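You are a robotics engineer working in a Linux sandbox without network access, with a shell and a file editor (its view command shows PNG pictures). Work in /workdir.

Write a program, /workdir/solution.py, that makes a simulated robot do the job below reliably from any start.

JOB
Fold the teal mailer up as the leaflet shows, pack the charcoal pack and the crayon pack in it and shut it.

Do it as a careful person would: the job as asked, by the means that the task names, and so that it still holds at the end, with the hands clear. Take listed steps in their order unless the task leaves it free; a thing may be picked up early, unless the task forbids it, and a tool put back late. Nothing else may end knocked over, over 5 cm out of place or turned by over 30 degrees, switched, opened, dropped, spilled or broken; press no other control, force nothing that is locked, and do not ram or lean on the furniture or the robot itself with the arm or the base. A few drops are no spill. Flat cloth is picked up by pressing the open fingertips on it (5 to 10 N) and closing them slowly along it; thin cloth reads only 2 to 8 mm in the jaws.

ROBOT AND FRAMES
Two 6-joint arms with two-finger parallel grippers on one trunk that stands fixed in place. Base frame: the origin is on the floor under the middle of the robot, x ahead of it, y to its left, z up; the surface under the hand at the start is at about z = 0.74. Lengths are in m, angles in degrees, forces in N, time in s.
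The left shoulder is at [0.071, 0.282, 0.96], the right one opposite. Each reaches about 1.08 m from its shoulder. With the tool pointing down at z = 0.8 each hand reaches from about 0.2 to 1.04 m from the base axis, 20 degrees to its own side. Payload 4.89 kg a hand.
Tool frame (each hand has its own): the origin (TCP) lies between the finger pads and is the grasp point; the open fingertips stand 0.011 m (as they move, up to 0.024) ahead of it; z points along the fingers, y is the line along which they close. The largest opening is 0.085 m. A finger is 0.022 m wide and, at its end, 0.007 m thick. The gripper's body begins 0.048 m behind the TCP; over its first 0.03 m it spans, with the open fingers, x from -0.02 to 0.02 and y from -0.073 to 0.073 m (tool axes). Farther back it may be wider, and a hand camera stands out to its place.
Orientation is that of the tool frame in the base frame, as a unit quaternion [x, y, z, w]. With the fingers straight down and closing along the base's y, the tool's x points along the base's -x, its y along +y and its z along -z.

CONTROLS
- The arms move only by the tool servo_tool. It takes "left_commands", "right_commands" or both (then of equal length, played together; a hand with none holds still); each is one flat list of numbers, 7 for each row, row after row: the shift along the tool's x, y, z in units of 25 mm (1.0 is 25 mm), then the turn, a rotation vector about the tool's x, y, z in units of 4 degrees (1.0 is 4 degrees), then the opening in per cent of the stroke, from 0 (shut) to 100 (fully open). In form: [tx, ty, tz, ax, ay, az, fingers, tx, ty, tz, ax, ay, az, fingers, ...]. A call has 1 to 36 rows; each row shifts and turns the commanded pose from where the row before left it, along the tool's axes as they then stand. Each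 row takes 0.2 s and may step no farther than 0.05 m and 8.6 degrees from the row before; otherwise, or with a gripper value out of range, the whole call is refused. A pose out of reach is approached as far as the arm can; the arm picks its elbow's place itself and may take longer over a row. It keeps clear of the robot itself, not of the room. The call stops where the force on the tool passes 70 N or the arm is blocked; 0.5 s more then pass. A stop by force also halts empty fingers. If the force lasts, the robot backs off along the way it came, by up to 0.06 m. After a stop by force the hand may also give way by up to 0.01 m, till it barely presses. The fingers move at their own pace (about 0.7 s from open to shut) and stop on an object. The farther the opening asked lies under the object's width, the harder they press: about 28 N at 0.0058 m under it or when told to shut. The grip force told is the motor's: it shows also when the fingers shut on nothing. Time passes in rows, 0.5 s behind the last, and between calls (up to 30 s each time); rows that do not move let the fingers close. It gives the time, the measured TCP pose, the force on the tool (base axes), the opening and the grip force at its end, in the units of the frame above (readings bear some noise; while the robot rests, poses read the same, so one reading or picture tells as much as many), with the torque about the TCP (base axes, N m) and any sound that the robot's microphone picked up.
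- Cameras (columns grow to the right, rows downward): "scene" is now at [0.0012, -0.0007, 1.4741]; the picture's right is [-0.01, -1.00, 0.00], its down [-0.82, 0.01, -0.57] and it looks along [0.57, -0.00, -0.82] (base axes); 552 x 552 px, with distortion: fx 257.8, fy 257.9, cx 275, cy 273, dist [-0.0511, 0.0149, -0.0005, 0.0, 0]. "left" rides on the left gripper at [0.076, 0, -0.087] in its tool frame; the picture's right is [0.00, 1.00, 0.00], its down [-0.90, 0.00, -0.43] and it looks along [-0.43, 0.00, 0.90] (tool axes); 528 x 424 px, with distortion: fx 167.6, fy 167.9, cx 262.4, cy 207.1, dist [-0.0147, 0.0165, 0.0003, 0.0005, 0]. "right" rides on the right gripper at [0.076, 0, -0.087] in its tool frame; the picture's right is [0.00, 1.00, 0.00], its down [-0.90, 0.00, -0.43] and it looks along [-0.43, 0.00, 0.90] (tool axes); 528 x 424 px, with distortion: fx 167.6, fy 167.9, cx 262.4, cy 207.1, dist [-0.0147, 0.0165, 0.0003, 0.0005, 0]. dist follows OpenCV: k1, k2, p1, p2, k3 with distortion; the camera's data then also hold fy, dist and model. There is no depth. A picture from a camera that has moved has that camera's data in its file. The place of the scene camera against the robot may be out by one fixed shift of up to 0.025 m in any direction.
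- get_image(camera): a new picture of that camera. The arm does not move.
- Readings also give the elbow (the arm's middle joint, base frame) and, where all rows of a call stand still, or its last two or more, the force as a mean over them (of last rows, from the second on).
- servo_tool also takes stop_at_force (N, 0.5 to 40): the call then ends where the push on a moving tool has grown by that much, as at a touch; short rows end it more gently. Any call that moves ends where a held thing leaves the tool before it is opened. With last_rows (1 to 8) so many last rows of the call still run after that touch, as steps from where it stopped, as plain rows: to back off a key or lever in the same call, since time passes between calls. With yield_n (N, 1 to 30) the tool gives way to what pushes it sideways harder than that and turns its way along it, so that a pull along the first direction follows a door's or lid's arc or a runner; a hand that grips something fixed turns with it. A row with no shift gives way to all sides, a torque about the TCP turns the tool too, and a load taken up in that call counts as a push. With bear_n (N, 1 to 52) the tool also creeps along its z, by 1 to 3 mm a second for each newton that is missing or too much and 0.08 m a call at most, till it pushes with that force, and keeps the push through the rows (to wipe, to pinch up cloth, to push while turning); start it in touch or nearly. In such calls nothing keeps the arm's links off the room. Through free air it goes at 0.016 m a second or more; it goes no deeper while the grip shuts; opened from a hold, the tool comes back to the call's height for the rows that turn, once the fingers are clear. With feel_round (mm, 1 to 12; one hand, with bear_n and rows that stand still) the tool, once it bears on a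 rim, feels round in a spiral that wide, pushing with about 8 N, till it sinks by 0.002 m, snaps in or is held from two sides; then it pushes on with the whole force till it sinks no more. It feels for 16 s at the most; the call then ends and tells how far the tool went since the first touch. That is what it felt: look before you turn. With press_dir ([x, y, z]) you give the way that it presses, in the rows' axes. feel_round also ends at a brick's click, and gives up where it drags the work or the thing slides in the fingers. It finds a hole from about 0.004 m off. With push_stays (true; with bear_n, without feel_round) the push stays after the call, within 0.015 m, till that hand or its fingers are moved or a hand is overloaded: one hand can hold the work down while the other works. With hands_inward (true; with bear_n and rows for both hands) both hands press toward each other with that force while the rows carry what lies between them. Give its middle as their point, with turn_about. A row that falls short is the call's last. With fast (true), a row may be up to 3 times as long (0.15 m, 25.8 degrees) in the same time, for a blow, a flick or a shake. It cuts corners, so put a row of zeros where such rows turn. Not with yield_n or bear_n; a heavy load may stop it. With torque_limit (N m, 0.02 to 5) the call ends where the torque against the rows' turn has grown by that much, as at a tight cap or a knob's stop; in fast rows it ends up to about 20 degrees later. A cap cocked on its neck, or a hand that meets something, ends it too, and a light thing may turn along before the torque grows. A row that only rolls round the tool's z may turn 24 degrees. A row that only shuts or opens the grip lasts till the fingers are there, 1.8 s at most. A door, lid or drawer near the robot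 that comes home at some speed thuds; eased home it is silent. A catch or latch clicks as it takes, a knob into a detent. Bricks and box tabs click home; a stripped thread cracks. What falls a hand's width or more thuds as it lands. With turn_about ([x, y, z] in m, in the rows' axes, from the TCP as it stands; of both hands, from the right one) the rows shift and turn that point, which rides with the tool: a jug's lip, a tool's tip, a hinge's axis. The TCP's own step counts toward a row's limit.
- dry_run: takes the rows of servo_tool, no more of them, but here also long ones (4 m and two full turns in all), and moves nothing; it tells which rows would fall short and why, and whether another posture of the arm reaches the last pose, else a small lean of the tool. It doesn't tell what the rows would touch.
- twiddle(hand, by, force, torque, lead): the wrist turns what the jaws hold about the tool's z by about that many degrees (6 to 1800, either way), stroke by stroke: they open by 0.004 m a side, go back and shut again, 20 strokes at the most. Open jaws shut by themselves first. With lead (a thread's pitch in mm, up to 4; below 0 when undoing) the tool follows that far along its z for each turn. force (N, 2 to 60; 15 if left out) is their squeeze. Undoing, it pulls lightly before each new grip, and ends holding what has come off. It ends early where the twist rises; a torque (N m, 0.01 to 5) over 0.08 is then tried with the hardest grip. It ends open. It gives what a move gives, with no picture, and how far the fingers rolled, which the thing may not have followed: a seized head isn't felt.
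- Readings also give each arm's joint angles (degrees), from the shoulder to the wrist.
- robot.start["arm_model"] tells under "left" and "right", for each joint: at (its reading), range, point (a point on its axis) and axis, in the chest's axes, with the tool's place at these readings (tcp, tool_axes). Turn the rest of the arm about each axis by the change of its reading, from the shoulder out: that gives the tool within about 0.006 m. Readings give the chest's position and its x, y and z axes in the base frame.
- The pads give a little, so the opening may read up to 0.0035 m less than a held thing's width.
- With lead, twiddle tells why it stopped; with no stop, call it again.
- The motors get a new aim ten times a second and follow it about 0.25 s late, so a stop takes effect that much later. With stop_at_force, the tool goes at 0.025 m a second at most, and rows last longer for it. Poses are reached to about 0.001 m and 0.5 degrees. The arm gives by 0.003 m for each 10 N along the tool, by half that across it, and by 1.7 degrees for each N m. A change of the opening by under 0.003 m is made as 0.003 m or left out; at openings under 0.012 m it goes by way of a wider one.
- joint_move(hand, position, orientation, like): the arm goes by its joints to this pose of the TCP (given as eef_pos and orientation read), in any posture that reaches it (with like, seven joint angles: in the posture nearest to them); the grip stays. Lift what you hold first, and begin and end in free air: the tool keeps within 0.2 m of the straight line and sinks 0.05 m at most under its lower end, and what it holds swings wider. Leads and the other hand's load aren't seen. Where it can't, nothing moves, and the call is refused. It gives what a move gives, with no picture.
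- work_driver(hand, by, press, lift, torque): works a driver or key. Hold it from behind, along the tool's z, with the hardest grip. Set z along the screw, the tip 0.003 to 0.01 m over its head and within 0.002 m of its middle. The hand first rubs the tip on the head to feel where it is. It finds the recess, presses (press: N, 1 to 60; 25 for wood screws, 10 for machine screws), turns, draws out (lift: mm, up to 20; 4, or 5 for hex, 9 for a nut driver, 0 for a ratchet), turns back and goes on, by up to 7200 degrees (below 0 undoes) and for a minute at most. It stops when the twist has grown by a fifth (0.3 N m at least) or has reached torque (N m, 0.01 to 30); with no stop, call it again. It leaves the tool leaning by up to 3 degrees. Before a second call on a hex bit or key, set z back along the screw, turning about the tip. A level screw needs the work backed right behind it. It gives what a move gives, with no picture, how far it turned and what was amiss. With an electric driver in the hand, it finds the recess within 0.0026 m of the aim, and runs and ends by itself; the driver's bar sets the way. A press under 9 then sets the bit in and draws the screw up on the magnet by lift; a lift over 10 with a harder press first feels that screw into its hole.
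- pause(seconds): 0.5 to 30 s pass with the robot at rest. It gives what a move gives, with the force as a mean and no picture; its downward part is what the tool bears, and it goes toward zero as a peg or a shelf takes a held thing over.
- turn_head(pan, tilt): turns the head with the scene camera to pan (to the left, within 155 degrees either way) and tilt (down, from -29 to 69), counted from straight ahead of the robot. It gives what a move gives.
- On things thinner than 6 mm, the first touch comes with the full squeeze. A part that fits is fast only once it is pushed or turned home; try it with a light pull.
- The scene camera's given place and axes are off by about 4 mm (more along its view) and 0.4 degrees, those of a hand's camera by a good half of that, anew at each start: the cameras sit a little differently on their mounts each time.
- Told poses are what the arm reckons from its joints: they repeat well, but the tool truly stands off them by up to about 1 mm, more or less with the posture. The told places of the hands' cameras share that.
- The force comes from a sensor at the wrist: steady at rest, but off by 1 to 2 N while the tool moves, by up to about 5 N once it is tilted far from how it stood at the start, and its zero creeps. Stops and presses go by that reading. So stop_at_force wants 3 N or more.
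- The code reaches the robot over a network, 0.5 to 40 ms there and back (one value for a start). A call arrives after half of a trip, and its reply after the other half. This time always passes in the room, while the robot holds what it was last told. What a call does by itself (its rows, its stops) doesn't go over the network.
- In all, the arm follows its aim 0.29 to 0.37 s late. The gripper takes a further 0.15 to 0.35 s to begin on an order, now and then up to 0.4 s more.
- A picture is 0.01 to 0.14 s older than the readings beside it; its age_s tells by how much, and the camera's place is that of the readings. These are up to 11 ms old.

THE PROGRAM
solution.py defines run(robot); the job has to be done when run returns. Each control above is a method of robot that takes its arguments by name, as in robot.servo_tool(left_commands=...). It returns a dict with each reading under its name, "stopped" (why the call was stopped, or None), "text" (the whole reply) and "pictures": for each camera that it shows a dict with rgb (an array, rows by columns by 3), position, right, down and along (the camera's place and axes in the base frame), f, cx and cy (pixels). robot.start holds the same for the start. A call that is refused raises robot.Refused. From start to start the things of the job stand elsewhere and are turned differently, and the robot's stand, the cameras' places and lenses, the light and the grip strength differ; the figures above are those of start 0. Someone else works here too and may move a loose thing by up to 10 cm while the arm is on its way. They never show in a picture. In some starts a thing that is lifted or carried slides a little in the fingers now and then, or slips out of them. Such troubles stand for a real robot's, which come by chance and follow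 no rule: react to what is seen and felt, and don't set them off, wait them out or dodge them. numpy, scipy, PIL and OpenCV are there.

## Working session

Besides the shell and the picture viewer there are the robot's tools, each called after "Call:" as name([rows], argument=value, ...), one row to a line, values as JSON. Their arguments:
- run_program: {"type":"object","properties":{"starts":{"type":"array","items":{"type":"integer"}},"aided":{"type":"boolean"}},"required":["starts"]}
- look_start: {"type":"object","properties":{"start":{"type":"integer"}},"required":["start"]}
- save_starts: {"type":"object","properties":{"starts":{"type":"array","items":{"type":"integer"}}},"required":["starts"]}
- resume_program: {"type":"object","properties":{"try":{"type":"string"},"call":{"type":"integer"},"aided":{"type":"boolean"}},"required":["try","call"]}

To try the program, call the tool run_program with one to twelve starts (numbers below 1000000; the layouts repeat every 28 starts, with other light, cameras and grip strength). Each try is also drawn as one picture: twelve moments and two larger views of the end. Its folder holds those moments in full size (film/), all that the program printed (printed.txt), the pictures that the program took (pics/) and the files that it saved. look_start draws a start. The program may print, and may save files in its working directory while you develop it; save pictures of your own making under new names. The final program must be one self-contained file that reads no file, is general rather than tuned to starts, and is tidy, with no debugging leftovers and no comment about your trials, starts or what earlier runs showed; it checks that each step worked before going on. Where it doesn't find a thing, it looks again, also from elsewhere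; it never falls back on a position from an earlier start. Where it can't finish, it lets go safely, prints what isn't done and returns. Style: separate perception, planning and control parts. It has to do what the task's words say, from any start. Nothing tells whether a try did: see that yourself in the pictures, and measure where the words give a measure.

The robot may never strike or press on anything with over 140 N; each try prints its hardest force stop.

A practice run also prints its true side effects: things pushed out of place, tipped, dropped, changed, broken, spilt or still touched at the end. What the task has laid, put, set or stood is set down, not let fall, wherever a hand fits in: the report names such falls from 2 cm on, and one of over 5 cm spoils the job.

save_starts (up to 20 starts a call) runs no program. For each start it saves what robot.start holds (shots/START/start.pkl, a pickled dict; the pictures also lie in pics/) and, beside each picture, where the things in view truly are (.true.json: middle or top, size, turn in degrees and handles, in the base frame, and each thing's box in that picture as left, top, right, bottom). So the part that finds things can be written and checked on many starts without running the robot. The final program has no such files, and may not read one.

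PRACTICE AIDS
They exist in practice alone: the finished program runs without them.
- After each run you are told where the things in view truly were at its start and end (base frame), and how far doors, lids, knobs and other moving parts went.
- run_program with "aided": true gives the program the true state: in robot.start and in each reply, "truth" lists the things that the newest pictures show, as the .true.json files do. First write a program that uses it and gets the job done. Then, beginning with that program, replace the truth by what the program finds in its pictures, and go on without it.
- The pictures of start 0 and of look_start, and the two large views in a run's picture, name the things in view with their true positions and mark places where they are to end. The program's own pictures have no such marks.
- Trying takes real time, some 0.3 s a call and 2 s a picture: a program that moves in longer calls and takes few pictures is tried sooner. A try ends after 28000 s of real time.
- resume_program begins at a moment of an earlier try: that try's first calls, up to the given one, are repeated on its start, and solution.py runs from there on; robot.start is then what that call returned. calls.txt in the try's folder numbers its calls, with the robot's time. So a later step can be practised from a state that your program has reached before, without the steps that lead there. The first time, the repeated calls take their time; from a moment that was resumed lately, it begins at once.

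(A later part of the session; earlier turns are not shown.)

Call:
run_program(starts=[1032,1033,1034,1035,1036,1037,1038,1039,1040,1041,1042,1043])

```text
start 1032: the program ran to its end; ended at 621 s after 288 calls; force stops 0; side effects: none; picture: runs/075_start1032/film.png
truly, at the start (base frame, m): teal mailer middle [0.686, 0.015, 0.741], turned -86.0 degrees; charcoal pack middle [0.746, 0.404, 0.748], turned 44.0 degrees; teal mailer inside top [0.69, 0.015, 0.743], turned -86.0 degrees; crayon pack middle [0.819, -0.168, 0.748], turned 76.0 degrees; teal mailer left inner wall middle [0.672, 0.219, 0.741], turned to 0.0 degrees (shut 90.0, open 0.0); teal mailer right inner wall middle [0.699, -0.189, 0.741], turned to 0.0 degrees (shut 90.0, open 0.0); teal mailer left wall top middle [0.674, 0.184, 0.741], turned to 0.0 degrees (shut 90.0, open 0.0); teal mailer right wall top middle [0.697, -0.155, 0.741], turned to 0.0 degrees (shut 90.0, open 0.0); teal mailer right outer wall middle [0.695, -0.12, 0.741], turned to -0.0 degrees (shut 90.0, open 0.0); teal mailer left front ear middle [0.593, 0.133, 0.741], turned to -0.0 degrees (shut 90.0, open 0.0); teal mailer left outer wall middle [0.677, 0.15, 0.741], turned to -0.0 degrees (shut 90.0, open 0.0); teal mailer right front ear middle [0.61, -0.114, 0.741], turned to -0.0 degrees (shut 90.0, open 0.0); teal mailer right back ear middle [0.778, -0.103, 0.741], turned to 0.0 degrees (shut 90.0, open 0.0); teal mailer left back ear middle [0.761, 0.144, 0.741], turned to 0.0 degrees (shut 90.0, open 0.0); teal mailer right lid wing middle [0.863, -0.089, 0.741], turned to 0.0 degrees (shut 90.0, open 0.0); teal mailer front wall middle [0.601, 0.009, 0.741], turned to 0.0 degrees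 (shut 90.0, open 0.0)
truly, at the end (base frame, m): teal mailer middle [0.66, 0.0, 0.741], turned -90.0 degrees; charcoal pack middle [0.658, -0.002, 0.751], turned -90.0 degrees; teal mailer inside top [0.664, 0.0, 0.743], turned -90.0 degrees; crayon pack middle [0.659, 0.001, 0.768], turned 89.0 degrees; teal mailer left wall top middle [0.661, 0.1, 0.804], turned to 93.0 degrees (shut 90.0, open 0.0); teal mailer right wall top middle [0.659, -0.1, 0.804], turned to 92.7 degrees (shut 90.0, open 0.0); teal mailer left outer wall middle [0.661, 0.103, 0.773], turned to 89.6 degrees (shut 90.0, open 0.0); teal mailer right back ear middle [0.689, -0.1, 0.771], turned to 89.5 degrees (shut 90.0, open 0.0); teal mailer right outer wall middle [0.659, -0.104, 0.773], turned to 89.6 degrees (shut 90.0, open 0.0); teal mailer left lid wing middle [0.662, 0.09, 0.779], turned to 95.7 degrees (shut 90.0, open 0.0); teal mailer left inner wall middle [0.661, 0.096, 0.773], turned to 86.3 degrees (shut 90.0, open 0.0); teal mailer right lid wing middle [0.661, -0.091, 0.779], turned to 93.0 degrees (shut 90.0, open 0.0); teal mailer right inner wall middle [0.659, -0.096, 0.773], turned to 86.6 degrees (shut 90.0, open 0.0); teal mailer right front ear middle [0.629, -0.1, 0.772], turned to 89.5 degrees (shut 90.0, open 0.0); teal mailer lid middle [0.661, 0.0, 0.802], turned to 91.3 degrees (shut 90.0, open 0.0); teal mailer back wall middle [0.714, 0.0, 0.773], turned to 91.2 degrees (shut 90.0, open 0.0)
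truly, parts that move: teal mailer left inner wall turns from 90 (shut) to 0 (open) degrees: 0 at the start, 0 to 108.7 on the way, 86.3 at the end; teal mailer right inner wall turns from 90 (shut) to 0 (open) degrees: 0 at the start, 0 to 109.3 on the way, 86.6 at the end; teal mailer left wall top turns from 90 (shut) to 0 (open) degrees: 0 at the start, 0 to 98.7 on the way, 93 at the end; teal mailer right wall top turns from 90 (shut) to 0 (open) degrees: 0 at the start, 0 to 94.2 on the way, 92.7 at the end; teal mailer right outer wall turns from 90 (shut) to 0 (open) degrees: -0 at the start, -0 to 90 on the way, 89.6 at the end; teal mailer left front ear turns from 90 (shut) to 0 (open) degrees: -0 at the start, -4.9 to 153.6 on the way, 89.5 at the end; teal mailer left outer wall turns from 90 (shut) to 0 (open) degrees: -0 at the start, -0.2 to 90.4 on the way, 89.6 at the end; teal mailer right front ear turns from 90 (shut) to 0 (open) degrees: -0 at the start, -4.9 to 154.5 on the way, 89.5 at the end
Backing off: the charcoal pack is not in the mailer yet (it is not between the jaws).
The mailer is folded, packed and shut.

start 1033: the program ran to its end; ended at 612 s after 273 calls; force stops 0; side effects: none; picture: runs/075_start1033/film.png
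truly, at the start (base frame, m): teal mailer middle [0.556, 0.207, 0.741], turned -99.0 degrees; charcoal pack middle [0.728, 0.503, 0.748], turned -82.0 degrees; teal mailer inside top [0.56, 0.207, 0.743], turned -99.0 degrees; crayon pack middle [0.503, -0.148, 0.748], turned 176.0 degrees; teal mailer left inner wall middle [0.587, 0.409, 0.741], turned to 0.0 degrees (shut 90.0, open 0.0); teal mailer left wall top middle [0.582, 0.375, 0.741], turned to 0.0 degrees (shut 90.0, open 0.0); teal mailer left outer wall middle [0.577, 0.341, 0.741], turned to -0.0 degrees (shut 90.0, open 0.0); teal mailer left back ear middle [0.658, 0.317, 0.741], turned to 0.0 degrees (shut 90.0, open 0.0); teal mailer left front ear middle [0.492, 0.343, 0.741], turned to -0.0 degrees (shut 90.0, open 0.0); teal mailer right inner wall middle [0.524, 0.006, 0.741], turned to 0.0 degrees (shut 90.0, open 0.0); teal mailer right wall top middle [0.529, 0.04, 0.741], turned to 0.0 degrees (shut 90.0, open 0.0); teal mailer right outer wall middle [0.535, 0.074, 0.741], turned to -0.0 degrees (shut 90.0, open 0.0); teal mailer right back ear middle [0.619, 0.072, 0.741], turned to 0.0 degrees (shut 90.0, open 0.0); teal mailer right front ear middle [0.453, 0.098, 0.741], turned to -0.0 degrees (shut 90.0, open 0.0); teal mailer left lid wing middle [0.741, 0.295, 0.741], turned to 0.0 degrees (shut 90.0, open 0.0); teal mailer right lid wing middle [0.705, 0.067, 0.741], turned to 0.0 degrees (shut 90.0, open 0.0)
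truly, at the end (base frame, m): teal mailer middle [0.548, -0.002, 0.741], turned -92.0 degrees; charcoal pack middle [0.547, -0.004, 0.751], turned -93.0 degrees; teal mailer inside top [0.552, -0.003, 0.743], turned -92.0 degrees; teal mailer left wall top middle [0.552, 0.098, 0.804], turned to 93.2 degrees (shut 90.0, open 0.0); teal mailer right wall top middle [0.544, -0.102, 0.804], turned to 92.6 degrees (shut 90.0, open 0.0); teal mailer left outer wall middle [0.553, 0.101, 0.773], turned to 89.6 degrees (shut 90.0, open 0.0); teal mailer right back ear middle [0.573, -0.104, 0.771], turned to 89.5 degrees (shut 90.0, open 0.0); teal mailer left lid wing middle [0.553, 0.088, 0.779], turned to 93.4 degrees (shut 90.0, open 0.0); teal mailer right outer wall middle [0.544, -0.106, 0.773], turned to 89.6 degrees (shut 90.0, open 0.0); teal mailer left inner wall middle [0.552, 0.094, 0.773], turned to 86.2 degrees (shut 90.0, open 0.0); teal mailer right lid wing middle [0.545, -0.093, 0.779], turned to 94.3 degrees (shut 90.0, open 0.0); teal mailer right inner wall middle [0.544, -0.099, 0.773], turned to 86.7 degrees (shut 90.0, open 0.0); teal mailer right front ear middle [0.513, -0.101, 0.772], turned to 89.5 degrees (shut 90.0, open 0.0); teal mailer lid middle [0.548, -0.002, 0.802], turned to 91.3 degrees (shut 90.0, open 0.0); teal mailer back wall middle [0.601, -0.005, 0.773], turned to 91.2 degrees (shut 90.0, open 0.0); teal mailer tuck flap middle [0.497, 0.0, 0.772], turned to 88.3 degrees (shut 90.0, open 0.0)
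truly, parts that move: teal mailer left inner wall turns from 90 (shut) to 0 (open) degrees: 0 at the start, 0 to 109.8 on the way, 86.2 at the end; teal mailer left wall top turns from 90 (shut) to 0 (open) degrees: 0 at the start, 0 to 98.8 on the way, 93.2 at the end; teal mailer left outer wall turns from 90 (shut) to 0 (open) degrees: -0 at the start, -0.2 to 90.4 on the way, 89.6 at the end; teal mailer left back ear turns from 90 (shut) to 0 (open) degrees: 0 at the start, -37.7 to 145.9 on the way, 89.5 at the end; teal mailer left front ear turns from 90 (shut) to 0 (open) degrees: -0 at the start, -5 to 150.7 on the way, 89.5 at the end; teal mailer right inner wall turns from 90 (shut) to 0 (open) degrees: 0 at the start, 0 to 110 on the way, 86.7 at the end; teal mailer right wall top turns from 90 (shut) to 0 (open) degrees: 0 at the start, 0 to 94.1 on the way, 92.6 at the end; teal mailer right outer wall turns from 90 (shut) to 0 (open) degrees: -0 at the start, -0.1 to 90 on the way, 89.6 at the end
The mailer is folded, packed and shut.

start 1034: the program ran to its end; ended at 601 s after 280 calls; force stops 0; side effects: none; picture: runs/075_start1034/film.png
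truly, at the start (base frame, m): teal mailer middle [0.557, -0.003, 0.741], turned -113.0 degrees; charcoal pack middle [0.551, 0.402, 0.748], turned 169.0 degrees; teal mailer inside top [0.561, -0.005, 0.743], turned -113.0 degrees; crayon pack middle [0.603, -0.279, 0.748], turned -86.0 degrees; teal mailer right wall top middle [0.491, -0.159, 0.741], turned to 0.0 degrees (shut 90.0, open 0.0); teal mailer right inner wall middle [0.478, -0.191, 0.741], turned to 0.0 degrees (shut 90.0, open 0.0); teal mailer right outer wall middle [0.504, -0.127, 0.741], turned to -0.0 degrees (shut 90.0, open 0.0); teal mailer right back ear middle [0.586, -0.15, 0.741], turned to 0.0 degrees (shut 90.0, open 0.0); teal mailer right lid wing middle [0.668, -0.175, 0.741], turned to 0.0 degrees (shut 90.0, open 0.0); teal mailer right front ear middle [0.431, -0.084, 0.741], turned to -0.0 degrees (shut 90.0, open 0.0); teal mailer left inner wall middle [0.637, 0.185, 0.741], turned to 0.0 degrees (shut 90.0, open 0.0); teal mailer back wall middle [0.636, -0.036, 0.741], turned to -0.0 degrees (shut 90.0, open 0.0); teal mailer left wall top middle [0.624, 0.153, 0.741], turned to 0.0 degrees (shut 90.0, open 0.0); teal mailer lid middle [0.713, -0.069, 0.741], turned to -0.0 degrees (shut 90.0, open 0.0); teal mailer front wall middle [0.479, 0.03, 0.741], turned to 0.0 degrees (shut 90.0, open 0.0); teal mailer left outer wall middle [0.61, 0.121, 0.741], turned to -0.0 degrees (shut 90.0, open 0.0)
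truly, at the end (base frame, m): teal mailer middle [0.555, 0.0, 0.741], turned -90.0 degrees; charcoal pack middle [0.553, 0.0, 0.751], turned 89.0 degrees; teal mailer inside top [0.559, 0.0, 0.743], turned -90.0 degrees; crayon pack middle [0.557, 0.0, 0.768], turned 90.0 degrees; teal mailer left wall top middle [0.555, 0.1, 0.804], turned to 92.9 degrees (shut 90.0, open 0.0); teal mailer right wall top middle [0.554, -0.1, 0.804], turned to 90.6 degrees (shut 90.0, open 0.0); teal mailer left outer wall middle [0.555, 0.103, 0.773], turned to 89.6 degrees (shut 90.0, open 0.0); teal mailer right back ear middle [0.584, -0.1, 0.771], turned to 89.5 degrees (shut 90.0, open 0.0); teal mailer right outer wall middle [0.554, -0.104, 0.773], turned to 89.6 degrees (shut 90.0, open 0.0); teal mailer left lid wing middle [0.556, 0.09, 0.779], turned to 93.8 degrees (shut 90.0, open 0.0); teal mailer left inner wall middle [0.555, 0.096, 0.773], turned to 86.5 degrees (shut 90.0, open 0.0); teal mailer right lid wing middle [0.555, -0.091, 0.779], turned to 92.1 degrees (shut 90.0, open 0.0); teal mailer right inner wall middle [0.554, -0.096, 0.773], turned to 88.8 degrees (shut 90.0, open 0.0); teal mailer right front ear middle [0.524, -0.1, 0.772], turned to 89.5 degrees (shut 90.0, open 0.0); teal mailer lid middle [0.555, 0.0, 0.802], turned to 91.3 degrees (shut 90.0, open 0.0); teal mailer back wall middle [0.608, 0.0, 0.773], turned to 91.2 degrees (shut 90.0, open 0.0)
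truly, parts that move: teal mailer right wall top turns from 90 (shut) to 0 (open) degrees: 0 at the start, 0 to 91.4 on the way, 90.6 at the end; teal mailer right inner wall turns from 90 (shut) to 0 (open) degrees: 0 at the start, 0 to 111.1 on the way, 88.8 at the end; teal mailer right outer wall turns from 90 (shut) to 0 (open) degrees: -0 at the start, -0 to 90.3 on the way, 89.6 at the end; teal mailer right back ear turns from 90 (shut) to 0 (open) degrees: 0 at the start, -34.7 to 148.4 on the way, 89.5 at the end; teal mailer right lid wing turns from 90 (shut) to 0 (open) degrees: 0 at the start, 0 to 159.6 on the way, 92.1 at the end; teal mailer right front ear turns from 90 (shut) to 0 (open) degrees: -0 at the start, -6.5 to 146 on the way, 89.5 at the end; teal mailer left inner wall turns from 90 (shut) to 0 (open) degrees: 0 at the start, 0 to 110.7 on the way, 86.5 at the end; teal mailer back wall turns from 90 (shut) to 0 (open) degrees: -0 at the start, -0.5 to 150.6 on the way, 91.2 at the end
The mailer is folded, packed and shut.

start 1035: the program ran to its end; ended at 627 s after 285 calls; force stops 0; side effects: none; picture: runs/075_start1035/film.png
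truly, at the start (base frame, m): teal mailer middle [0.718, -0.045, 0.741], turned -135.0 degrees; charcoal pack middle [0.778, 0.258, 0.748], turned 48.0 degrees; teal mailer inside top [0.721, -0.048, 0.743], turned -135.0 degrees; crayon pack middle [0.75, -0.347, 0.748], turned 83.0 degrees; teal mailer right lid wing middle [0.758, -0.246, 0.741], turned to 0.0 degrees (shut 90.0, open 0.0); teal mailer right back ear middle [0.691, -0.192, 0.741], turned to 0.0 degrees (shut 90.0, open 0.0); teal mailer right wall top middle [0.599, -0.166, 0.741], turned to 0.0 degrees (shut 90.0, open 0.0); teal mailer left front ear middle [0.745, 0.102, 0.741], turned to -0.0 degrees (shut 90.0, open 0.0); teal mailer right inner wall middle [0.575, -0.191, 0.741], turned to 0.0 degrees (shut 90.0, open 0.0); teal mailer right outer wall middle [0.623, -0.141, 0.741], turned to -0.0 degrees (shut 90.0, open 0.0); teal mailer lid middle [0.839, -0.164, 0.741], turned to -0.0 degrees (shut 90.0, open 0.0); teal mailer back wall middle [0.779, -0.105, 0.741], turned to -0.0 degrees (shut 90.0, open 0.0); teal mailer tuck flap middle [0.896, -0.22, 0.741], turned to -0.0 degrees (shut 90.0, open 0.0); teal mailer left inner wall middle [0.861, 0.1, 0.741], turned to 0.0 degrees (shut 90.0, open 0.0); teal mailer left wall top middle [0.837, 0.076, 0.741], turned to 0.0 degrees (shut 90.0, open 0.0); teal mailer left outer wall middle [0.813, 0.051, 0.741], turned to -0.0 degrees (shut 90.0, open 0.0)
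truly, at the end (base frame, m): teal mailer middle [0.664, -0.002, 0.741], turned -90.0 degrees; charcoal pack middle [0.663, 0.002, 0.751], turned -90.0 degrees; teal mailer inside top [0.668, -0.002, 0.743], turned -90.0 degrees; crayon pack middle [0.664, -0.003, 0.768], turned 89.0 degrees; teal mailer right wall top middle [0.664, -0.102, 0.804], turned to 92.8 degrees (shut 90.0, open 0.0); teal mailer left wall top middle [0.665, 0.099, 0.804], turned to 93.1 degrees (shut 90.0, open 0.0); teal mailer right back ear middle [0.693, -0.102, 0.771], turned to 89.5 degrees (shut 90.0, open 0.0); teal mailer right outer wall middle [0.664, -0.105, 0.773], turned to 89.6 degrees (shut 90.0, open 0.0); teal mailer left outer wall middle [0.665, 0.102, 0.773], turned to 89.6 degrees (shut 90.0, open 0.0); teal mailer right lid wing middle [0.665, -0.092, 0.779], turned to 94.2 degrees (shut 90.0, open 0.0); teal mailer right inner wall middle [0.664, -0.098, 0.773], turned to 86.5 degrees (shut 90.0, open 0.0); teal mailer left lid wing middle [0.666, 0.089, 0.779], turned to 94.0 degrees (shut 90.0, open 0.0); teal mailer left inner wall middle [0.665, 0.095, 0.773], turned to 86.3 degrees (shut 90.0, open 0.0); teal mailer right front ear middle [0.633, -0.102, 0.772], turned to 89.5 degrees (shut 90.0, open 0.0); teal mailer lid middle [0.665, -0.002, 0.802], turned to 91.3 degrees (shut 90.0, open 0.0); teal mailer back wall middle [0.718, -0.002, 0.773], turned to 91.2 degrees (shut 90.0, open 0.0)
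truly, parts that move: teal mailer right lid wing turns from 90 (shut) to 0 (open) degrees: 0 at the start, 0 to 162.7 on the way, 94.2 at the end; teal mailer right back ear turns from 90 (shut) to 0 (open) degrees: 0 at the start, -38.3 to 148.2 on the way, 89.5 at the end; teal mailer right wall top turns from 90 (shut) to 0 (open) degrees: 0 at the start, 0 to 94.6 on the way, 92.8 at the end; teal mailer left front ear turns from 90 (shut) to 0 (open) degrees: -0 at the start, -4.5 to 150.8 on the way, 89.5 at the end; teal mailer right inner wall turns from 90 (shut) to 0 (open) degrees: 0 at the start, 0 to 110.4 on the way, 86.5 at the end; teal mailer right outer wall turns from 90 (shut) to 0 (open) degrees: -0 at the start, -0 to 90 on the way, 89.6 at the end; teal mailer lid turns from 90 (shut) to 0 (open) degrees: -0 at the start, -64.7 to 91.4 on the way, 91.3 at the end; teal mailer back wall turns from 90 (shut) to 0 (open) degrees: -0 at the start, -0.5 to 151.6 on the way, 91.2 at the end
The mailer is folded, packed and shut.

start 1036: the program ran to its end; ended at 580 s after 257 calls; force stops 0; side effects: none; picture: runs/075_start1036/film.png
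truly, at the start (base frame, m): teal mailer middle [0.58, -0.016, 0.741], turned -84.0 degrees; charcoal pack middle [0.652, 0.329, 0.748], turned 64.0 degrees; teal mailer inside top [0.584, -0.016, 0.743], turned -84.0 degrees; crayon pack middle [0.484, -0.329, 0.748], turned 147.0 degrees; teal mailer right front ear middle [0.51, -0.148, 0.741], turned to -0.0 degrees (shut 90.0, open 0.0); teal mailer right inner wall middle [0.602, -0.219, 0.741], turned to 0.0 degrees (shut 90.0, open 0.0); teal mailer right wall top middle [0.598, -0.185, 0.741], turned to 0.0 degrees (shut 90.0, open 0.0); teal mailer right outer wall middle [0.595, -0.15, 0.741], turned to -0.0 degrees (shut 90.0, open 0.0); teal mailer left lid wing middle [0.737, 0.116, 0.741], turned to 0.0 degrees (shut 90.0, open 0.0); teal mailer left back ear middle [0.651, 0.116, 0.741], turned to 0.0 degrees (shut 90.0, open 0.0); teal mailer left inner wall middle [0.559, 0.187, 0.741], turned to 0.0 degrees (shut 90.0, open 0.0); teal mailer left wall top middle [0.563, 0.153, 0.741], turned to 0.0 degrees (shut 90.0, open 0.0); teal mailer left outer wall middle [0.566, 0.118, 0.741], turned to -0.0 degrees (shut 90.0, open 0.0); teal mailer right back ear middle [0.677, -0.13, 0.741], turned to 0.0 degrees (shut 90.0, open 0.0); teal mailer front wall middle [0.496, -0.025, 0.741], turned to 0.0 degrees (shut 90.0, open 0.0); teal mailer lid middle [0.749, 0.002, 0.741], turned to -0.0 degrees (shut 90.0, open 0.0)
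truly, at the end (base frame, m): teal mailer middle [0.557, -0.003, 0.741], turned -90.0 degrees; charcoal pack middle [0.558, -0.001, 0.751], turned -90.0 degrees; teal mailer inside top [0.561, -0.003, 0.743], turned -90.0 degrees; teal mailer left wall top middle [0.557, 0.097, 0.804], turned to 93.5 degrees (shut 90.0, open 0.0); teal mailer right wall top middle [0.557, -0.103, 0.804], turned to 92.9 degrees (shut 90.0, open 0.0); teal mailer left outer wall middle [0.557, 0.101, 0.773], turned to 89.6 degrees (shut 90.0, open 0.0); teal mailer right back ear middle [0.587, -0.103, 0.771], turned to 89.5 degrees (shut 90.0, open 0.0); teal mailer right outer wall middle [0.557, -0.106, 0.773], turned to 89.6 degrees (shut 90.0, open 0.0); teal mailer left lid wing middle [0.558, 0.088, 0.779], turned to 93.0 degrees (shut 90.0, open 0.0); teal mailer left inner wall middle [0.557, 0.093, 0.773], turned to 85.8 degrees (shut 90.0, open 0.0); teal mailer right lid wing middle [0.558, -0.093, 0.779], turned to 94.2 degrees (shut 90.0, open 0.0); teal mailer right inner wall middle [0.557, -0.099, 0.773], turned to 86.4 degrees (shut 90.0, open 0.0); teal mailer right front ear middle [0.527, -0.103, 0.772], turned to 89.5 degrees (shut 90.0, open 0.0); teal mailer lid middle [0.557, -0.003, 0.802], turned to 91.3 degrees (shut 90.0, open 0.0); teal mailer back wall middle [0.61, -0.003, 0.773], turned to 91.2 degrees (shut 90.0, open 0.0); teal mailer tuck flap middle [0.506, -0.003, 0.772], turned to 88.3 degrees (shut 90.0, open 0.0)
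truly, parts that move: teal mailer right front ear turns from 90 (shut) to 0 (open) degrees: -0 at the start, -7 to 149.7 on the way, 89.5 at the end; teal mailer right inner wall turns from 90 (shut) to 0 (open) degrees: 0 at the start, 0 to 110.1 on the way, 86.4 at the end; teal mailer right wall top turns from 90 (shut) to 0 (open) degrees: 0 at the start, 0 to 93.4 on the way, 92.9 at the end; teal mailer right outer wall turns from 90 (shut) to 0 (open) degrees: -0 at the start, -0 to 90 on the way, 89.6 at the end; teal mailer left lid wing turns from 90 (shut) to 0 (open) degrees: 0 at the start, 0 to 160.7 on the way, 93 at the end; teal mailer left back ear turns from 90 (shut) to 0 (open) degrees: 0 at the start, -36 to 147 on the way, 89.5 at the end; teal mailer left inner wall turns from 90 (shut) to 0 (open) degrees: 0 at the start, 0 to 110.2 on the way, 85.8 at the end; teal mailer left wall top turns from 90 (shut) to 0 (open) degrees: 0 at the start, 0 to 98.6 on the way, 93.5 at the end
The mailer is folded, packed and shut.

start 1037: the program ran to its end; ended at 613 s after 280 calls; force stops 0; side effects: none; picture: runs/075_start1037/film.png
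truly, at the start (base frame, m): teal mailer middle [0.692, 0.167, 0.741], turned -157.0 degrees; charcoal pack middle [0.704, 0.512, 0.748], turned -69.0 degrees; teal mailer inside top [0.694, 0.164, 0.743], turned -157.0 degrees; crayon pack middle [0.573, -0.203, 0.748], turned -119.0 degrees; teal mailer right lid wing middle [0.652, -0.034, 0.741], turned to 0.0 degrees (shut 90.0, open 0.0); teal mailer right back ear middle [0.611, 0.041, 0.741], turned to 0.0 degrees (shut 90.0, open 0.0); teal mailer tuck flap middle [0.79, -0.062, 0.741], turned to -0.0 degrees (shut 90.0, open 0.0); teal mailer lid middle [0.758, 0.011, 0.741], turned to -0.0 degrees (shut 90.0, open 0.0); teal mailer right inner wall middle [0.504, 0.087, 0.741], turned to -0.0 degrees (shut 90.0, open 0.0); teal mailer right wall top middle [0.536, 0.101, 0.741], turned to -0.0 degrees (shut 90.0, open 0.0); teal mailer right outer wall middle [0.568, 0.114, 0.741], turned to -0.0 degrees (shut 90.0, open 0.0); teal mailer back wall middle [0.726, 0.088, 0.741], turned to -0.0 degrees (shut 90.0, open 0.0); teal mailer front wall middle [0.659, 0.246, 0.741], turned to 0.0 degrees (shut 90.0, open 0.0); teal mailer left front ear middle [0.773, 0.293, 0.741], turned to -0.0 degrees (shut 90.0, open 0.0); teal mailer right front ear middle [0.545, 0.196, 0.741], turned to -0.0 degrees (shut 90.0, open 0.0)
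truly, at the end (base frame, m): teal mailer middle [0.612, -0.001, 0.741], turned -92.0 degrees; charcoal pack middle [0.611, -0.004, 0.751], turned -92.0 degrees; teal mailer inside top [0.616, -0.001, 0.743], turned -92.0 degrees; teal mailer left wall top middle [0.615, 0.1, 0.804], turned to 93.3 degrees (shut 90.0, open 0.0); teal mailer right wall top middle [0.609, -0.101, 0.804], turned to 93.1 degrees (shut 90.0, open 0.0); teal mailer left outer wall middle [0.615, 0.103, 0.773], turned to 89.6 degrees (shut 90.0, open 0.0); teal mailer right back ear middle [0.639, -0.101, 0.771], turned to 89.5 degrees (shut 90.0, open 0.0); teal mailer right outer wall middle [0.609, -0.104, 0.773], turned to 89.6 degrees (shut 90.0, open 0.0); teal mailer left lid wing middle [0.615, 0.09, 0.779], turned to 94.1 degrees (shut 90.0, open 0.0); teal mailer left inner wall middle [0.615, 0.096, 0.773], turned to 86.1 degrees (shut 90.0, open 0.0); teal mailer right lid wing middle [0.61, -0.091, 0.779], turned to 93.3 degrees (shut 90.0, open 0.0); teal mailer right inner wall middle [0.609, -0.097, 0.773], turned to 86.3 degrees (shut 90.0, open 0.0); teal mailer right front ear middle [0.579, -0.1, 0.772], turned to 89.5 degrees (shut 90.0, open 0.0); teal mailer lid middle [0.612, -0.001, 0.802], turned to 91.3 degrees (shut 90.0, open 0.0); teal mailer back wall middle [0.665, -0.002, 0.773], turned to 91.2 degrees (shut 90.0, open 0.0); teal mailer tuck flap middle [0.56, 0.001, 0.772], turned to 88.3 degrees (shut 90.0, open 0.0)
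truly, parts that move: teal mailer right lid wing turns from 90 (shut) to 0 (open) degrees: 0 at the start, 0 to 161.7 on the way, 93.3 at the end; teal mailer right back ear turns from 90 (shut) to 0 (open) degrees: 0 at the start, -34.8 to 146.9 on the way, 89.5 at the end; teal mailer tuck flap turns from 90 (shut) to 0 (open) degrees: -0 at the start, -0 to 131.3 on the way, 88.3 at the end; teal mailer lid turns from 90 (shut) to 0 (open) degrees: -0 at the start, -65.3 to 91.4 on the way, 91.3 at the end; teal mailer right inner wall turns from 90 (shut) to 0 (open) degrees: -0 at the start, -0 to 110 on the way, 86.3 at the end; teal mailer right wall top turns from 90 (shut) to 0 (open) degrees: -0 at the start, -0 to 93.9 on the way, 93.1 at the end; teal mailer right outer wall turns from 90 (shut) to 0 (open) degrees: -0 at the start, -0 to 90 on the way, 89.6 at the end; teal mailer back wall turns from 90 (shut) to 0 (open) degrees: -0 at the start, -0.4 to 150.6 on the way, 91.2 at the end
The mailer is folded, packed and shut.

start 1038: the program ran to its end; ended at 602 s after 274 calls; force stops 0; side effects: none; picture: runs/075_start1038/film.png
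truly, at the start (base frame, m): teal mailer middle [0.624, 0.071, 0.741], turned -57.0 degrees; charcoal pack middle [0.79, 0.397, 0.748], turned 35.0 degrees; teal mailer inside top [0.627, 0.074, 0.743], turned -57.0 degrees; crayon pack middle [0.74, -0.225, 0.748], turned 50.0 degrees; teal mailer left inner wall middle [0.513, 0.243, 0.741], turned to 0.0 degrees (shut 90.0, open 0.0); teal mailer left back ear middle [0.627, 0.221, 0.741], turned to 0.0 degrees (shut 90.0, open 0.0); teal mailer left lid wing middle [0.704, 0.26, 0.741], turned to 0.0 degrees (shut 90.0, open 0.0); teal mailer left wall top middle [0.532, 0.214, 0.741], turned to 0.0 degrees (shut 90.0, open 0.0); teal mailer left outer wall middle [0.551, 0.185, 0.741], turned to -0.0 degrees (shut 90.0, open 0.0); teal mailer right inner wall middle [0.734, -0.1, 0.741], turned to 0.0 degrees (shut 90.0, open 0.0); teal mailer left front ear middle [0.486, 0.13, 0.741], turned to -0.0 degrees (shut 90.0, open 0.0); teal mailer right front ear middle [0.62, -0.078, 0.741], turned to -0.0 degrees (shut 90.0, open 0.0); teal mailer right wall top middle [0.716, -0.071, 0.741], turned to 0.0 degrees (shut 90.0, open 0.0); teal mailer lid middle [0.766, 0.163, 0.741], turned to -0.0 degrees (shut 90.0, open 0.0); teal mailer back wall middle [0.696, 0.118, 0.741], turned to -0.0 degrees (shut 90.0, open 0.0); teal mailer right outer wall middle [0.697, -0.042, 0.741], turned to -0.0 degrees (shut 90.0, open 0.0)
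truly, at the end (base frame, m): teal mailer middle [0.61, -0.001, 0.741], turned -91.0 degrees; charcoal pack middle [0.609, -0.001, 0.751], turned -91.0 degrees; teal mailer inside top [0.614, -0.001, 0.743], turned -91.0 degrees; crayon pack middle [0.61, 0.0, 0.768], turned 88.0 degrees; teal mailer left wall top middle [0.612, 0.099, 0.804], turned to 93.1 degrees (shut 90.0, open 0.0); teal mailer right wall top middle [0.608, -0.101, 0.804], turned to 93.0 degrees (shut 90.0, open 0.0); teal mailer left outer wall middle [0.612, 0.102, 0.773], turned to 89.6 degrees (shut 90.0, open 0.0); teal mailer right back ear middle [0.637, -0.102, 0.771], turned to 89.5 degrees (shut 90.0, open 0.0); teal mailer right outer wall middle [0.608, -0.105, 0.773], turned to 89.6 degrees (shut 90.0, open 0.0); teal mailer left lid wing middle [0.613, 0.09, 0.779], turned to 92.8 degrees (shut 90.0, open 0.0); teal mailer left inner wall middle [0.612, 0.095, 0.773], turned to 86.3 degrees (shut 90.0, open 0.0); teal mailer right lid wing middle [0.609, -0.092, 0.779], turned to 92.7 degrees (shut 90.0, open 0.0); teal mailer right inner wall middle [0.608, -0.098, 0.773], turned to 86.4 degrees (shut 90.0, open 0.0); teal mailer right front ear middle [0.577, -0.101, 0.772], turned to 89.5 degrees (shut 90.0, open 0.0); teal mailer lid middle [0.61, -0.001, 0.802], turned to 91.3 degrees (shut 90.0, open 0.0); teal mailer back wall middle [0.663, -0.003, 0.773], turned to 91.2 degrees (shut 90.0, open 0.0)
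truly, parts that move: teal mailer left inner wall turns from 90 (shut) to 0 (open) degrees: 0 at the start, 0 to 110.5 on the way, 86.3 at the end; teal mailer left back ear turns from 90 (shut) to 0 (open) degrees: 0 at the start, -36.9 to 145.5 on the way, 89.5 at the end; teal mailer left lid wing turns from 90 (shut) to 0 (open) degrees: 0 at the start, 0 to 160.6 on the way, 92.8 at the end; teal mailer left wall top turns from 90 (shut) to 0 (open) degrees: 0 at the start, 0 to 99 on the way, 93.1 at the end; teal mailer left outer wall turns from 90 (shut) to 0 (open) degrees: -0 at the start, -0.2 to 90.3 on the way, 89.6 at the end; teal mailer right inner wall turns from 90 (shut) to 0 (open) degrees: 0 at the start, 0 to 109.7 on the way, 86.4 at the end; teal mailer left front ear turns from 90 (shut) to 0 (open) degrees: -0 at the start, -5.5 to 149.6 on the way, 89.5 at the end; teal mailer right front ear turns from 90 (shut) to 0 (open) degrees: -0 at the start, -5.5 to 149.4 on the way, 89.5 at the end
The mailer is folded, packed and shut.

start 1039: the program ran to its end; ended at 597 s after 264 calls; force stops 0; side effects: none; picture: runs/075_start1039/film.png
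truly, at the start (base frame, m): teal mailer middle [0.518, 0.051, 0.741], turned -111.0 degrees; charcoal pack middle [0.752, 0.331, 0.748], turned 136.0 degrees; teal mailer inside top [0.521, 0.049, 0.743], turned -111.0 degrees; crayon pack middle [0.701, -0.296, 0.748], turned -14.0 degrees; teal mailer left inner wall middle [0.592, 0.241, 0.741], turned to 0.0 degrees (shut 90.0, open 0.0); teal mailer left wall top middle [0.579, 0.209, 0.741], turned to 0.0 degrees (shut 90.0, open 0.0); teal mailer left outer wall middle [0.567, 0.177, 0.741], turned to -0.0 degrees (shut 90.0, open 0.0); teal mailer left back ear middle [0.641, 0.135, 0.741], turned to 0.0 degrees (shut 90.0, open 0.0); teal mailer right lid wing middle [0.634, -0.118, 0.741], turned to 0.0 degrees (shut 90.0, open 0.0); teal mailer left front ear middle [0.484, 0.197, 0.741], turned to -0.0 degrees (shut 90.0, open 0.0); teal mailer left lid wing middle [0.718, 0.096, 0.741], turned to 0.0 degrees (shut 90.0, open 0.0); teal mailer right back ear middle [0.551, -0.095, 0.741], turned to 0.0 degrees (shut 90.0, open 0.0); teal mailer right inner wall middle [0.444, -0.139, 0.741], turned to 0.0 degrees (shut 90.0, open 0.0); teal mailer right wall top middle [0.456, -0.108, 0.741], turned to 0.0 degrees (shut 90.0, open 0.0); teal mailer tuck flap middle [0.75, -0.04, 0.741], turned to -0.0 degrees (shut 90.0, open 0.0); teal mailer right outer wall middle [0.469, -0.075, 0.741], turned to -0.0 degrees (shut 90.0, open 0.0)
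truly, at the end (base frame, m): teal mailer middle [0.554, -0.001, 0.741], turned -91.0 degrees; charcoal pack middle [0.553, -0.002, 0.751], turned 88.0 degrees; teal mailer inside top [0.558, -0.001, 0.743], turned -91.0 degrees; crayon pack middle [0.553, -0.002, 0.768], turned 88.0 degrees; teal mailer left wall top middle [0.556, 0.099, 0.804], turned to 92.8 degrees (shut 90.0, open 0.0); teal mailer right wall top middle [0.552, -0.102, 0.804], turned to 92.8 degrees (shut 90.0, open 0.0); teal mailer left outer wall middle [0.556, 0.102, 0.773], turned to 89.6 degrees (shut 90.0, open 0.0); teal mailer right back ear middle [0.582, -0.102, 0.771], turned to 89.5 degrees (shut 90.0, open 0.0); teal mailer right outer wall middle [0.552, -0.105, 0.773], turned to 89.6 degrees (shut 90.0, open 0.0); teal mailer left lid wing middle [0.557, 0.089, 0.779], turned to 94.2 degrees (shut 90.0, open 0.0); teal mailer left inner wall middle [0.556, 0.095, 0.773], turned to 86.6 degrees (shut 90.0, open 0.0); teal mailer right lid wing middle [0.553, -0.091, 0.779], turned to 95.1 degrees (shut 90.0, open 0.0); teal mailer right inner wall middle [0.552, -0.098, 0.773], turned to 86.6 degrees (shut 90.0, open 0.0); teal mailer right front ear middle [0.521, -0.101, 0.772], turned to 89.5 degrees (shut 90.0, open 0.0); teal mailer lid middle [0.554, -0.001, 0.802], turned to 91.3 degrees (shut 90.0, open 0.0); teal mailer back wall middle [0.607, -0.002, 0.773], turned to 91.2 degrees (shut 90.0, open 0.0)
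truly, parts that move: teal mailer left inner wall turns from 90 (shut) to 0 (open) degrees: 0 at the start, 0 to 99.7 on the way, 86.6 at the end; teal mailer left wall top turns from 90 (shut) to 0 (open) degrees: 0 at the start, 0 to 98.9 on the way, 92.8 at the end; teal mailer left outer wall turns from 90 (shut) to 0 (open) degrees: -0 at the start, -0.2 to 90.4 on the way, 89.6 at the end; teal mailer left back ear turns from 90 (shut) to 0 (open) degrees: 0 at the start, -35.6 to 147.1 on the way, 89.5 at the end; teal mailer right lid wing turns from 90 (shut) to 0 (open) degrees: 0 at the start, 0 to 162.8 on the way, 95.1 at the end; teal mailer left front ear turns from 90 (shut) to 0 (open) degrees: -0 at the start, -5.1 to 150.6 on the way, 89.5 at the end; teal mailer left lid wing turns from 90 (shut) to 0 (open) degrees: 0 at the start, 0 to 162.8 on the way, 94.2 at the end; teal mailer right back ear turns from 90 (shut) to 0 (open) degrees: 0 at the start, -35.6 to 148.6 on the way, 89.5 at the end
The mailer is folded, packed and shut.

start 1040: the program ran to its end; ended at 609 s after 272 calls; force stops 0; side effects: none; picture: runs/075_start1040/film.png
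truly, at the start (base frame, m): teal mailer middle [0.594, 0.039, 0.741], turned -58.0 degrees; charcoal pack middle [0.676, 0.392, 0.748], turned 90.0 degrees; teal mailer inside top [0.597, 0.041, 0.743], turned -58.0 degrees; crayon pack middle [0.793, -0.286, 0.748], turned -63.0 degrees; teal mailer left lid wing middle [0.675, 0.227, 0.741], turned to 0.0 degrees (shut 90.0, open 0.0); teal mailer left back ear middle [0.598, 0.189, 0.741], turned to 0.0 degrees (shut 90.0, open 0.0); teal mailer right front ear middle [0.589, -0.111, 0.741], turned to -0.0 degrees (shut 90.0, open 0.0); teal mailer lid middle [0.737, 0.13, 0.741], turned to -0.0 degrees (shut 90.0, open 0.0); teal mailer tuck flap middle [0.804, 0.173, 0.741], turned to -0.0 degrees (shut 90.0, open 0.0); teal mailer right inner wall middle [0.703, -0.133, 0.741], turned to 0.0 degrees (shut 90.0, open 0.0); teal mailer right wall top middle [0.685, -0.104, 0.741], turned to 0.0 degrees (shut 90.0, open 0.0); teal mailer back wall middle [0.666, 0.085, 0.741], turned to -0.0 degrees (shut 90.0, open 0.0); teal mailer left outer wall middle [0.521, 0.153, 0.741], turned to -0.0 degrees (shut 90.0, open 0.0); teal mailer left wall top middle [0.503, 0.182, 0.741], turned to 0.0 degrees (shut 90.0, open 0.0); teal mailer right outer wall middle [0.666, -0.075, 0.741], turned to -0.0 degrees (shut 90.0, open 0.0); teal mailer left inner wall middle [0.484, 0.211, 0.741], turned to 0.0 degrees (shut 90.0, open 0.0)
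truly, at the end (base frame, m): teal mailer middle [0.562, -0.002, 0.741], turned -90.0 degrees; charcoal pack middle [0.562, 0.0, 0.751], turned 90.0 degrees; teal mailer inside top [0.566, -0.002, 0.743], turned -90.0 degrees; crayon pack middle [0.561, 0.0, 0.768], turned 89.0 degrees; teal mailer right wall top middle [0.561, -0.102, 0.805], turned to 87.1 degrees (shut 90.0, open 0.0); teal mailer left wall top middle [0.562, 0.099, 0.804], turned to 92.4 degrees (shut 90.0, open 0.0); teal mailer right back ear middle [0.591, -0.102, 0.771], turned to 89.5 degrees (shut 90.0, open 0.0); teal mailer right outer wall middle [0.561, -0.105, 0.773], turned to 89.6 degrees (shut 90.0, open 0.0); teal mailer left outer wall middle [0.562, 0.102, 0.773], turned to 89.6 degrees (shut 90.0, open 0.0); teal mailer right lid wing middle [0.562, -0.092, 0.779], turned to 93.2 degrees (shut 90.0, open 0.0); teal mailer right inner wall middle [0.561, -0.098, 0.774], turned to 92.3 degrees (shut 90.0, open 0.0); teal mailer left lid wing middle [0.563, 0.089, 0.779], turned to 93.7 degrees (shut 90.0, open 0.0); teal mailer left inner wall middle [0.562, 0.095, 0.773], turned to 86.9 degrees (shut 90.0, open 0.0); teal mailer right front ear middle [0.531, -0.102, 0.772], turned to 89.5 degrees (shut 90.0, open 0.0); teal mailer lid middle [0.562, -0.002, 0.802], turned to 91.3 degrees (shut 90.0, open 0.0); teal mailer back wall middle [0.615, -0.002, 0.773], turned to 91.2 degrees (shut 90.0, open 0.0)
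truly, parts that move: teal mailer left lid wing turns from 90 (shut) to 0 (open) degrees: 0 at the start, 0 to 162.4 on the way, 93.7 at the end; teal mailer left back ear turns from 90 (shut) to 0 (open) degrees: 0 at the start, -34.7 to 146.8 on the way, 89.5 at the end; teal mailer right front ear turns from 90 (shut) to 0 (open) degrees: -0 at the start, -4.7 to 151.6 on the way, 89.5 at the end; teal mailer lid turns from 90 (shut) to 0 (open) degrees: -0 at the start, -65.2 to 91.4 on the way, 91.3 at the end; teal mailer tuck flap turns from 90 (shut) to 0 (open) degrees: -0 at the start, -0.1 to 131.3 on the way, 88.3 at the end; teal mailer right inner wall turns from 90 (shut) to 0 (open) degrees: 0 at the start, 0 to 110.8 on the way, 92.3 at the end; teal mailer right wall top turns from 90 (shut) to 0 (open) degrees: 0 at the start, 0 to 87.6 on the way, 87.1 at the end; teal mailer back wall turns from 90 (shut) to 0 (open) degrees: -0 at the start, -0.4 to 150.5 on the way, 91.2 at the end
The mailer is folded, packed and shut.

start 1041: the program ran to its end; ended at 591 s after 274 calls; force stops 0; side effects: none; picture: runs/075_start1041/film.png
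truly, at the start (base frame, m): teal mailer middle [0.565, 0.088, 0.741], turned -112.0 degrees; charcoal pack middle [0.514, 0.426, 0.748], turned -49.0 degrees; teal mailer inside top [0.568, 0.087, 0.743], turned -112.0 degrees; crayon pack middle [0.541, -0.288, 0.748], turned 161.0 degrees; teal mailer left front ear middle [0.532, 0.234, 0.741], turned to -0.0 degrees (shut 90.0, open 0.0); teal mailer left inner wall middle [0.64, 0.278, 0.741], turned to 0.0 degrees (shut 90.0, open 0.0); teal mailer left wall top middle [0.627, 0.246, 0.741], turned to 0.0 degrees (shut 90.0, open 0.0); teal mailer left outer wall middle [0.614, 0.214, 0.741], turned to -0.0 degrees (shut 90.0, open 0.0); teal mailer right inner wall middle [0.49, -0.101, 0.741], turned to 0.0 degrees (shut 90.0, open 0.0); teal mailer front wall middle [0.485, 0.12, 0.741], turned to 0.0 degrees (shut 90.0, open 0.0); teal mailer right wall top middle [0.502, -0.07, 0.741], turned to 0.0 degrees (shut 90.0, open 0.0); teal mailer right back ear middle [0.597, -0.058, 0.741], turned to 0.0 degrees (shut 90.0, open 0.0); teal mailer right outer wall middle [0.515, -0.037, 0.741], turned to -0.0 degrees (shut 90.0, open 0.0); teal mailer left back ear middle [0.688, 0.172, 0.741], turned to 0.0 degrees (shut 90.0, open 0.0); teal mailer right lid wing middle [0.68, -0.081, 0.741], turned to 0.0 degrees (shut 90.0, open 0.0); teal mailer right front ear middle [0.441, 0.004, 0.741], turned to -0.0 degrees (shut 90.0, open 0.0)
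truly, at the end (base frame, m): teal mailer middle [0.551, 0.0, 0.741], turned -91.0 degrees; charcoal pack middle [0.55, -0.001, 0.751], turned -91.0 degrees; teal mailer inside top [0.555, -0.001, 0.743], turned -91.0 degrees; teal mailer left wall top middle [0.553, 0.1, 0.804], turned to 93.2 degrees (shut 90.0, open 0.0); teal mailer right wall top middle [0.549, -0.101, 0.804], turned to 92.7 degrees (shut 90.0, open 0.0); teal mailer left outer wall middle [0.553, 0.103, 0.773], turned to 89.6 degrees (shut 90.0, open 0.0); teal mailer right back ear middle [0.578, -0.101, 0.771], turned to 89.5 degrees (shut 90.0, open 0.0); teal mailer left lid wing middle [0.554, 0.089, 0.779], turned to 95.6 degrees (shut 90.0, open 0.0); teal mailer right outer wall middle [0.549, -0.104, 0.773], turned to 89.6 degrees (shut 90.0, open 0.0); teal mailer left inner wall middle [0.553, 0.096, 0.773], turned to 86.2 degrees (shut 90.0, open 0.0); teal mailer right lid wing middle [0.55, -0.091, 0.779], turned to 93.3 degrees (shut 90.0, open 0.0); teal mailer right inner wall middle [0.549, -0.097, 0.773], turned to 86.6 degrees (shut 90.0, open 0.0); teal mailer right front ear middle [0.518, -0.1, 0.772], turned to 89.5 degrees (shut 90.0, open 0.0); teal mailer lid middle [0.551, 0.0, 0.802], turned to 91.3 degrees (shut 90.0, open 0.0); teal mailer back wall middle [0.604, -0.002, 0.773], turned to 91.2 degrees (shut 90.0, open 0.0); teal mailer tuck flap middle [0.499, 0.001, 0.772], turned to 88.3 degrees (shut 90.0, open 0.0)
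truly, parts that move: teal mailer left front ear turns from 90 (shut) to 0 (open) degrees: -0 at the start, -5.8 to 147.2 on the way, 89.5 at the end; teal mailer left inner wall turns from 90 (shut) to 0 (open) degrees: 0 at the start, 0 to 100.3 on the way, 86.2 at the end; teal mailer left wall top turns from 90 (shut) to 0 (open) degrees: 0 at the start, 0 to 98.8 on the way, 93.2 at the end; teal mailer left outer wall turns from 90 (shut) to 0 (open) degrees: -0 at the start, -0.2 to 90.4 on the way, 89.6 at the end; teal mailer right inner wall turns from 90 (shut) to 0 (open) degrees: 0 at the start, 0 to 110.3 on the way, 86.6 at the end; teal mailer front wall turns from 90 (shut) to 0 (open) degrees: 0 at the start, -3.2 to 137.7 on the way, 89.2 at the end; teal mailer right wall top turns from 90 (shut) to 0 (open) degrees: 0 at the start, 0 to 93.3 on the way, 92.7 at the end; teal mailer right back ear turns from 90 (shut) to 0 (open) degrees: 0 at the start, -33.2 to 146.2 on the way, 89.5 at the end
The mailer is folded, packed and shut.

start 1042: the program ran to its end; ended at 593 s after 267 calls; force stops 0; side effects: none; picture: runs/075_start1042/film.png
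truly, at the start (base frame, m): teal mailer middle [0.707, 0.002, 0.741], turned -113.0 degrees; charcoal pack middle [0.747, 0.355, 0.748], turned -131.0 degrees; teal mailer inside top [0.711, 0.0, 0.743], turned -113.0 degrees; crayon pack middle [0.665, -0.341, 0.748], turned -179.0 degrees; teal mailer left front ear middle [0.677, 0.148, 0.741], turned to -0.0 degrees (shut 90.0, open 0.0); teal mailer right inner wall middle [0.628, -0.186, 0.741], turned to 0.0 degrees (shut 90.0, open 0.0); teal mailer front wall middle [0.628, 0.035, 0.741], turned to 0.0 degrees (shut 90.0, open 0.0); teal mailer right wall top middle [0.641, -0.155, 0.741], turned to 0.0 degrees (shut 90.0, open 0.0); teal mailer right outer wall middle [0.655, -0.123, 0.741], turned to -0.0 degrees (shut 90.0, open 0.0); teal mailer right back ear middle [0.736, -0.145, 0.741], turned to 0.0 degrees (shut 90.0, open 0.0); teal mailer left outer wall middle [0.759, 0.126, 0.741], turned to -0.0 degrees (shut 90.0, open 0.0); teal mailer left wall top middle [0.773, 0.158, 0.741], turned to 0.0 degrees (shut 90.0, open 0.0); teal mailer right front ear middle [0.581, -0.08, 0.741], turned to -0.0 degrees (shut 90.0, open 0.0); teal mailer left inner wall middle [0.786, 0.19, 0.741], turned to 0.0 degrees (shut 90.0, open 0.0); teal mailer right lid wing middle [0.819, -0.17, 0.741], turned to 0.0 degrees (shut 90.0, open 0.0); teal mailer left back ear middle [0.833, 0.083, 0.741], turned to 0.0 degrees (shut 90.0, open 0.0)
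truly, at the end (base frame, m): teal mailer middle [0.66, -0.003, 0.741], turned -93.0 degrees; charcoal pack middle [0.66, -0.001, 0.751], turned 87.0 degrees; teal mailer inside top [0.664, -0.003, 0.743], turned -93.0 degrees; crayon pack middle [0.659, -0.005, 0.768], turned -94.0 degrees; teal mailer left wall top middle [0.665, 0.097, 0.804], turned to 93.6 degrees (shut 90.0, open 0.0); teal mailer right wall top middle [0.655, -0.103, 0.804], turned to 92.5 degrees (shut 90.0, open 0.0); teal mailer left outer wall middle [0.665, 0.1, 0.773], turned to 89.6 degrees (shut 90.0, open 0.0); teal mailer right back ear middle [0.685, -0.104, 0.771], turned to 89.5 degrees (shut 90.0, open 0.0); teal mailer left lid wing middle [0.666, 0.088, 0.779], turned to 92.8 degrees (shut 90.0, open 0.0); teal mailer right outer wall middle [0.655, -0.106, 0.773], turned to 89.6 degrees (shut 90.0, open 0.0); teal mailer left inner wall middle [0.665, 0.093, 0.773], turned to 85.7 degrees (shut 90.0, open 0.0); teal mailer right lid wing middle [0.657, -0.094, 0.779], turned to 93.2 degrees (shut 90.0, open 0.0); teal mailer right inner wall middle [0.655, -0.099, 0.773], turned to 86.8 degrees (shut 90.0, open 0.0); teal mailer right front ear middle [0.625, -0.101, 0.772], turned to 89.5 degrees (shut 90.0, open 0.0); teal mailer lid middle [0.66, -0.003, 0.802], turned to 91.3 degrees (shut 90.0, open 0.0); teal mailer back wall middle [0.714, -0.006, 0.773], turned to 91.2 degrees (shut 90.0, open 0.0)
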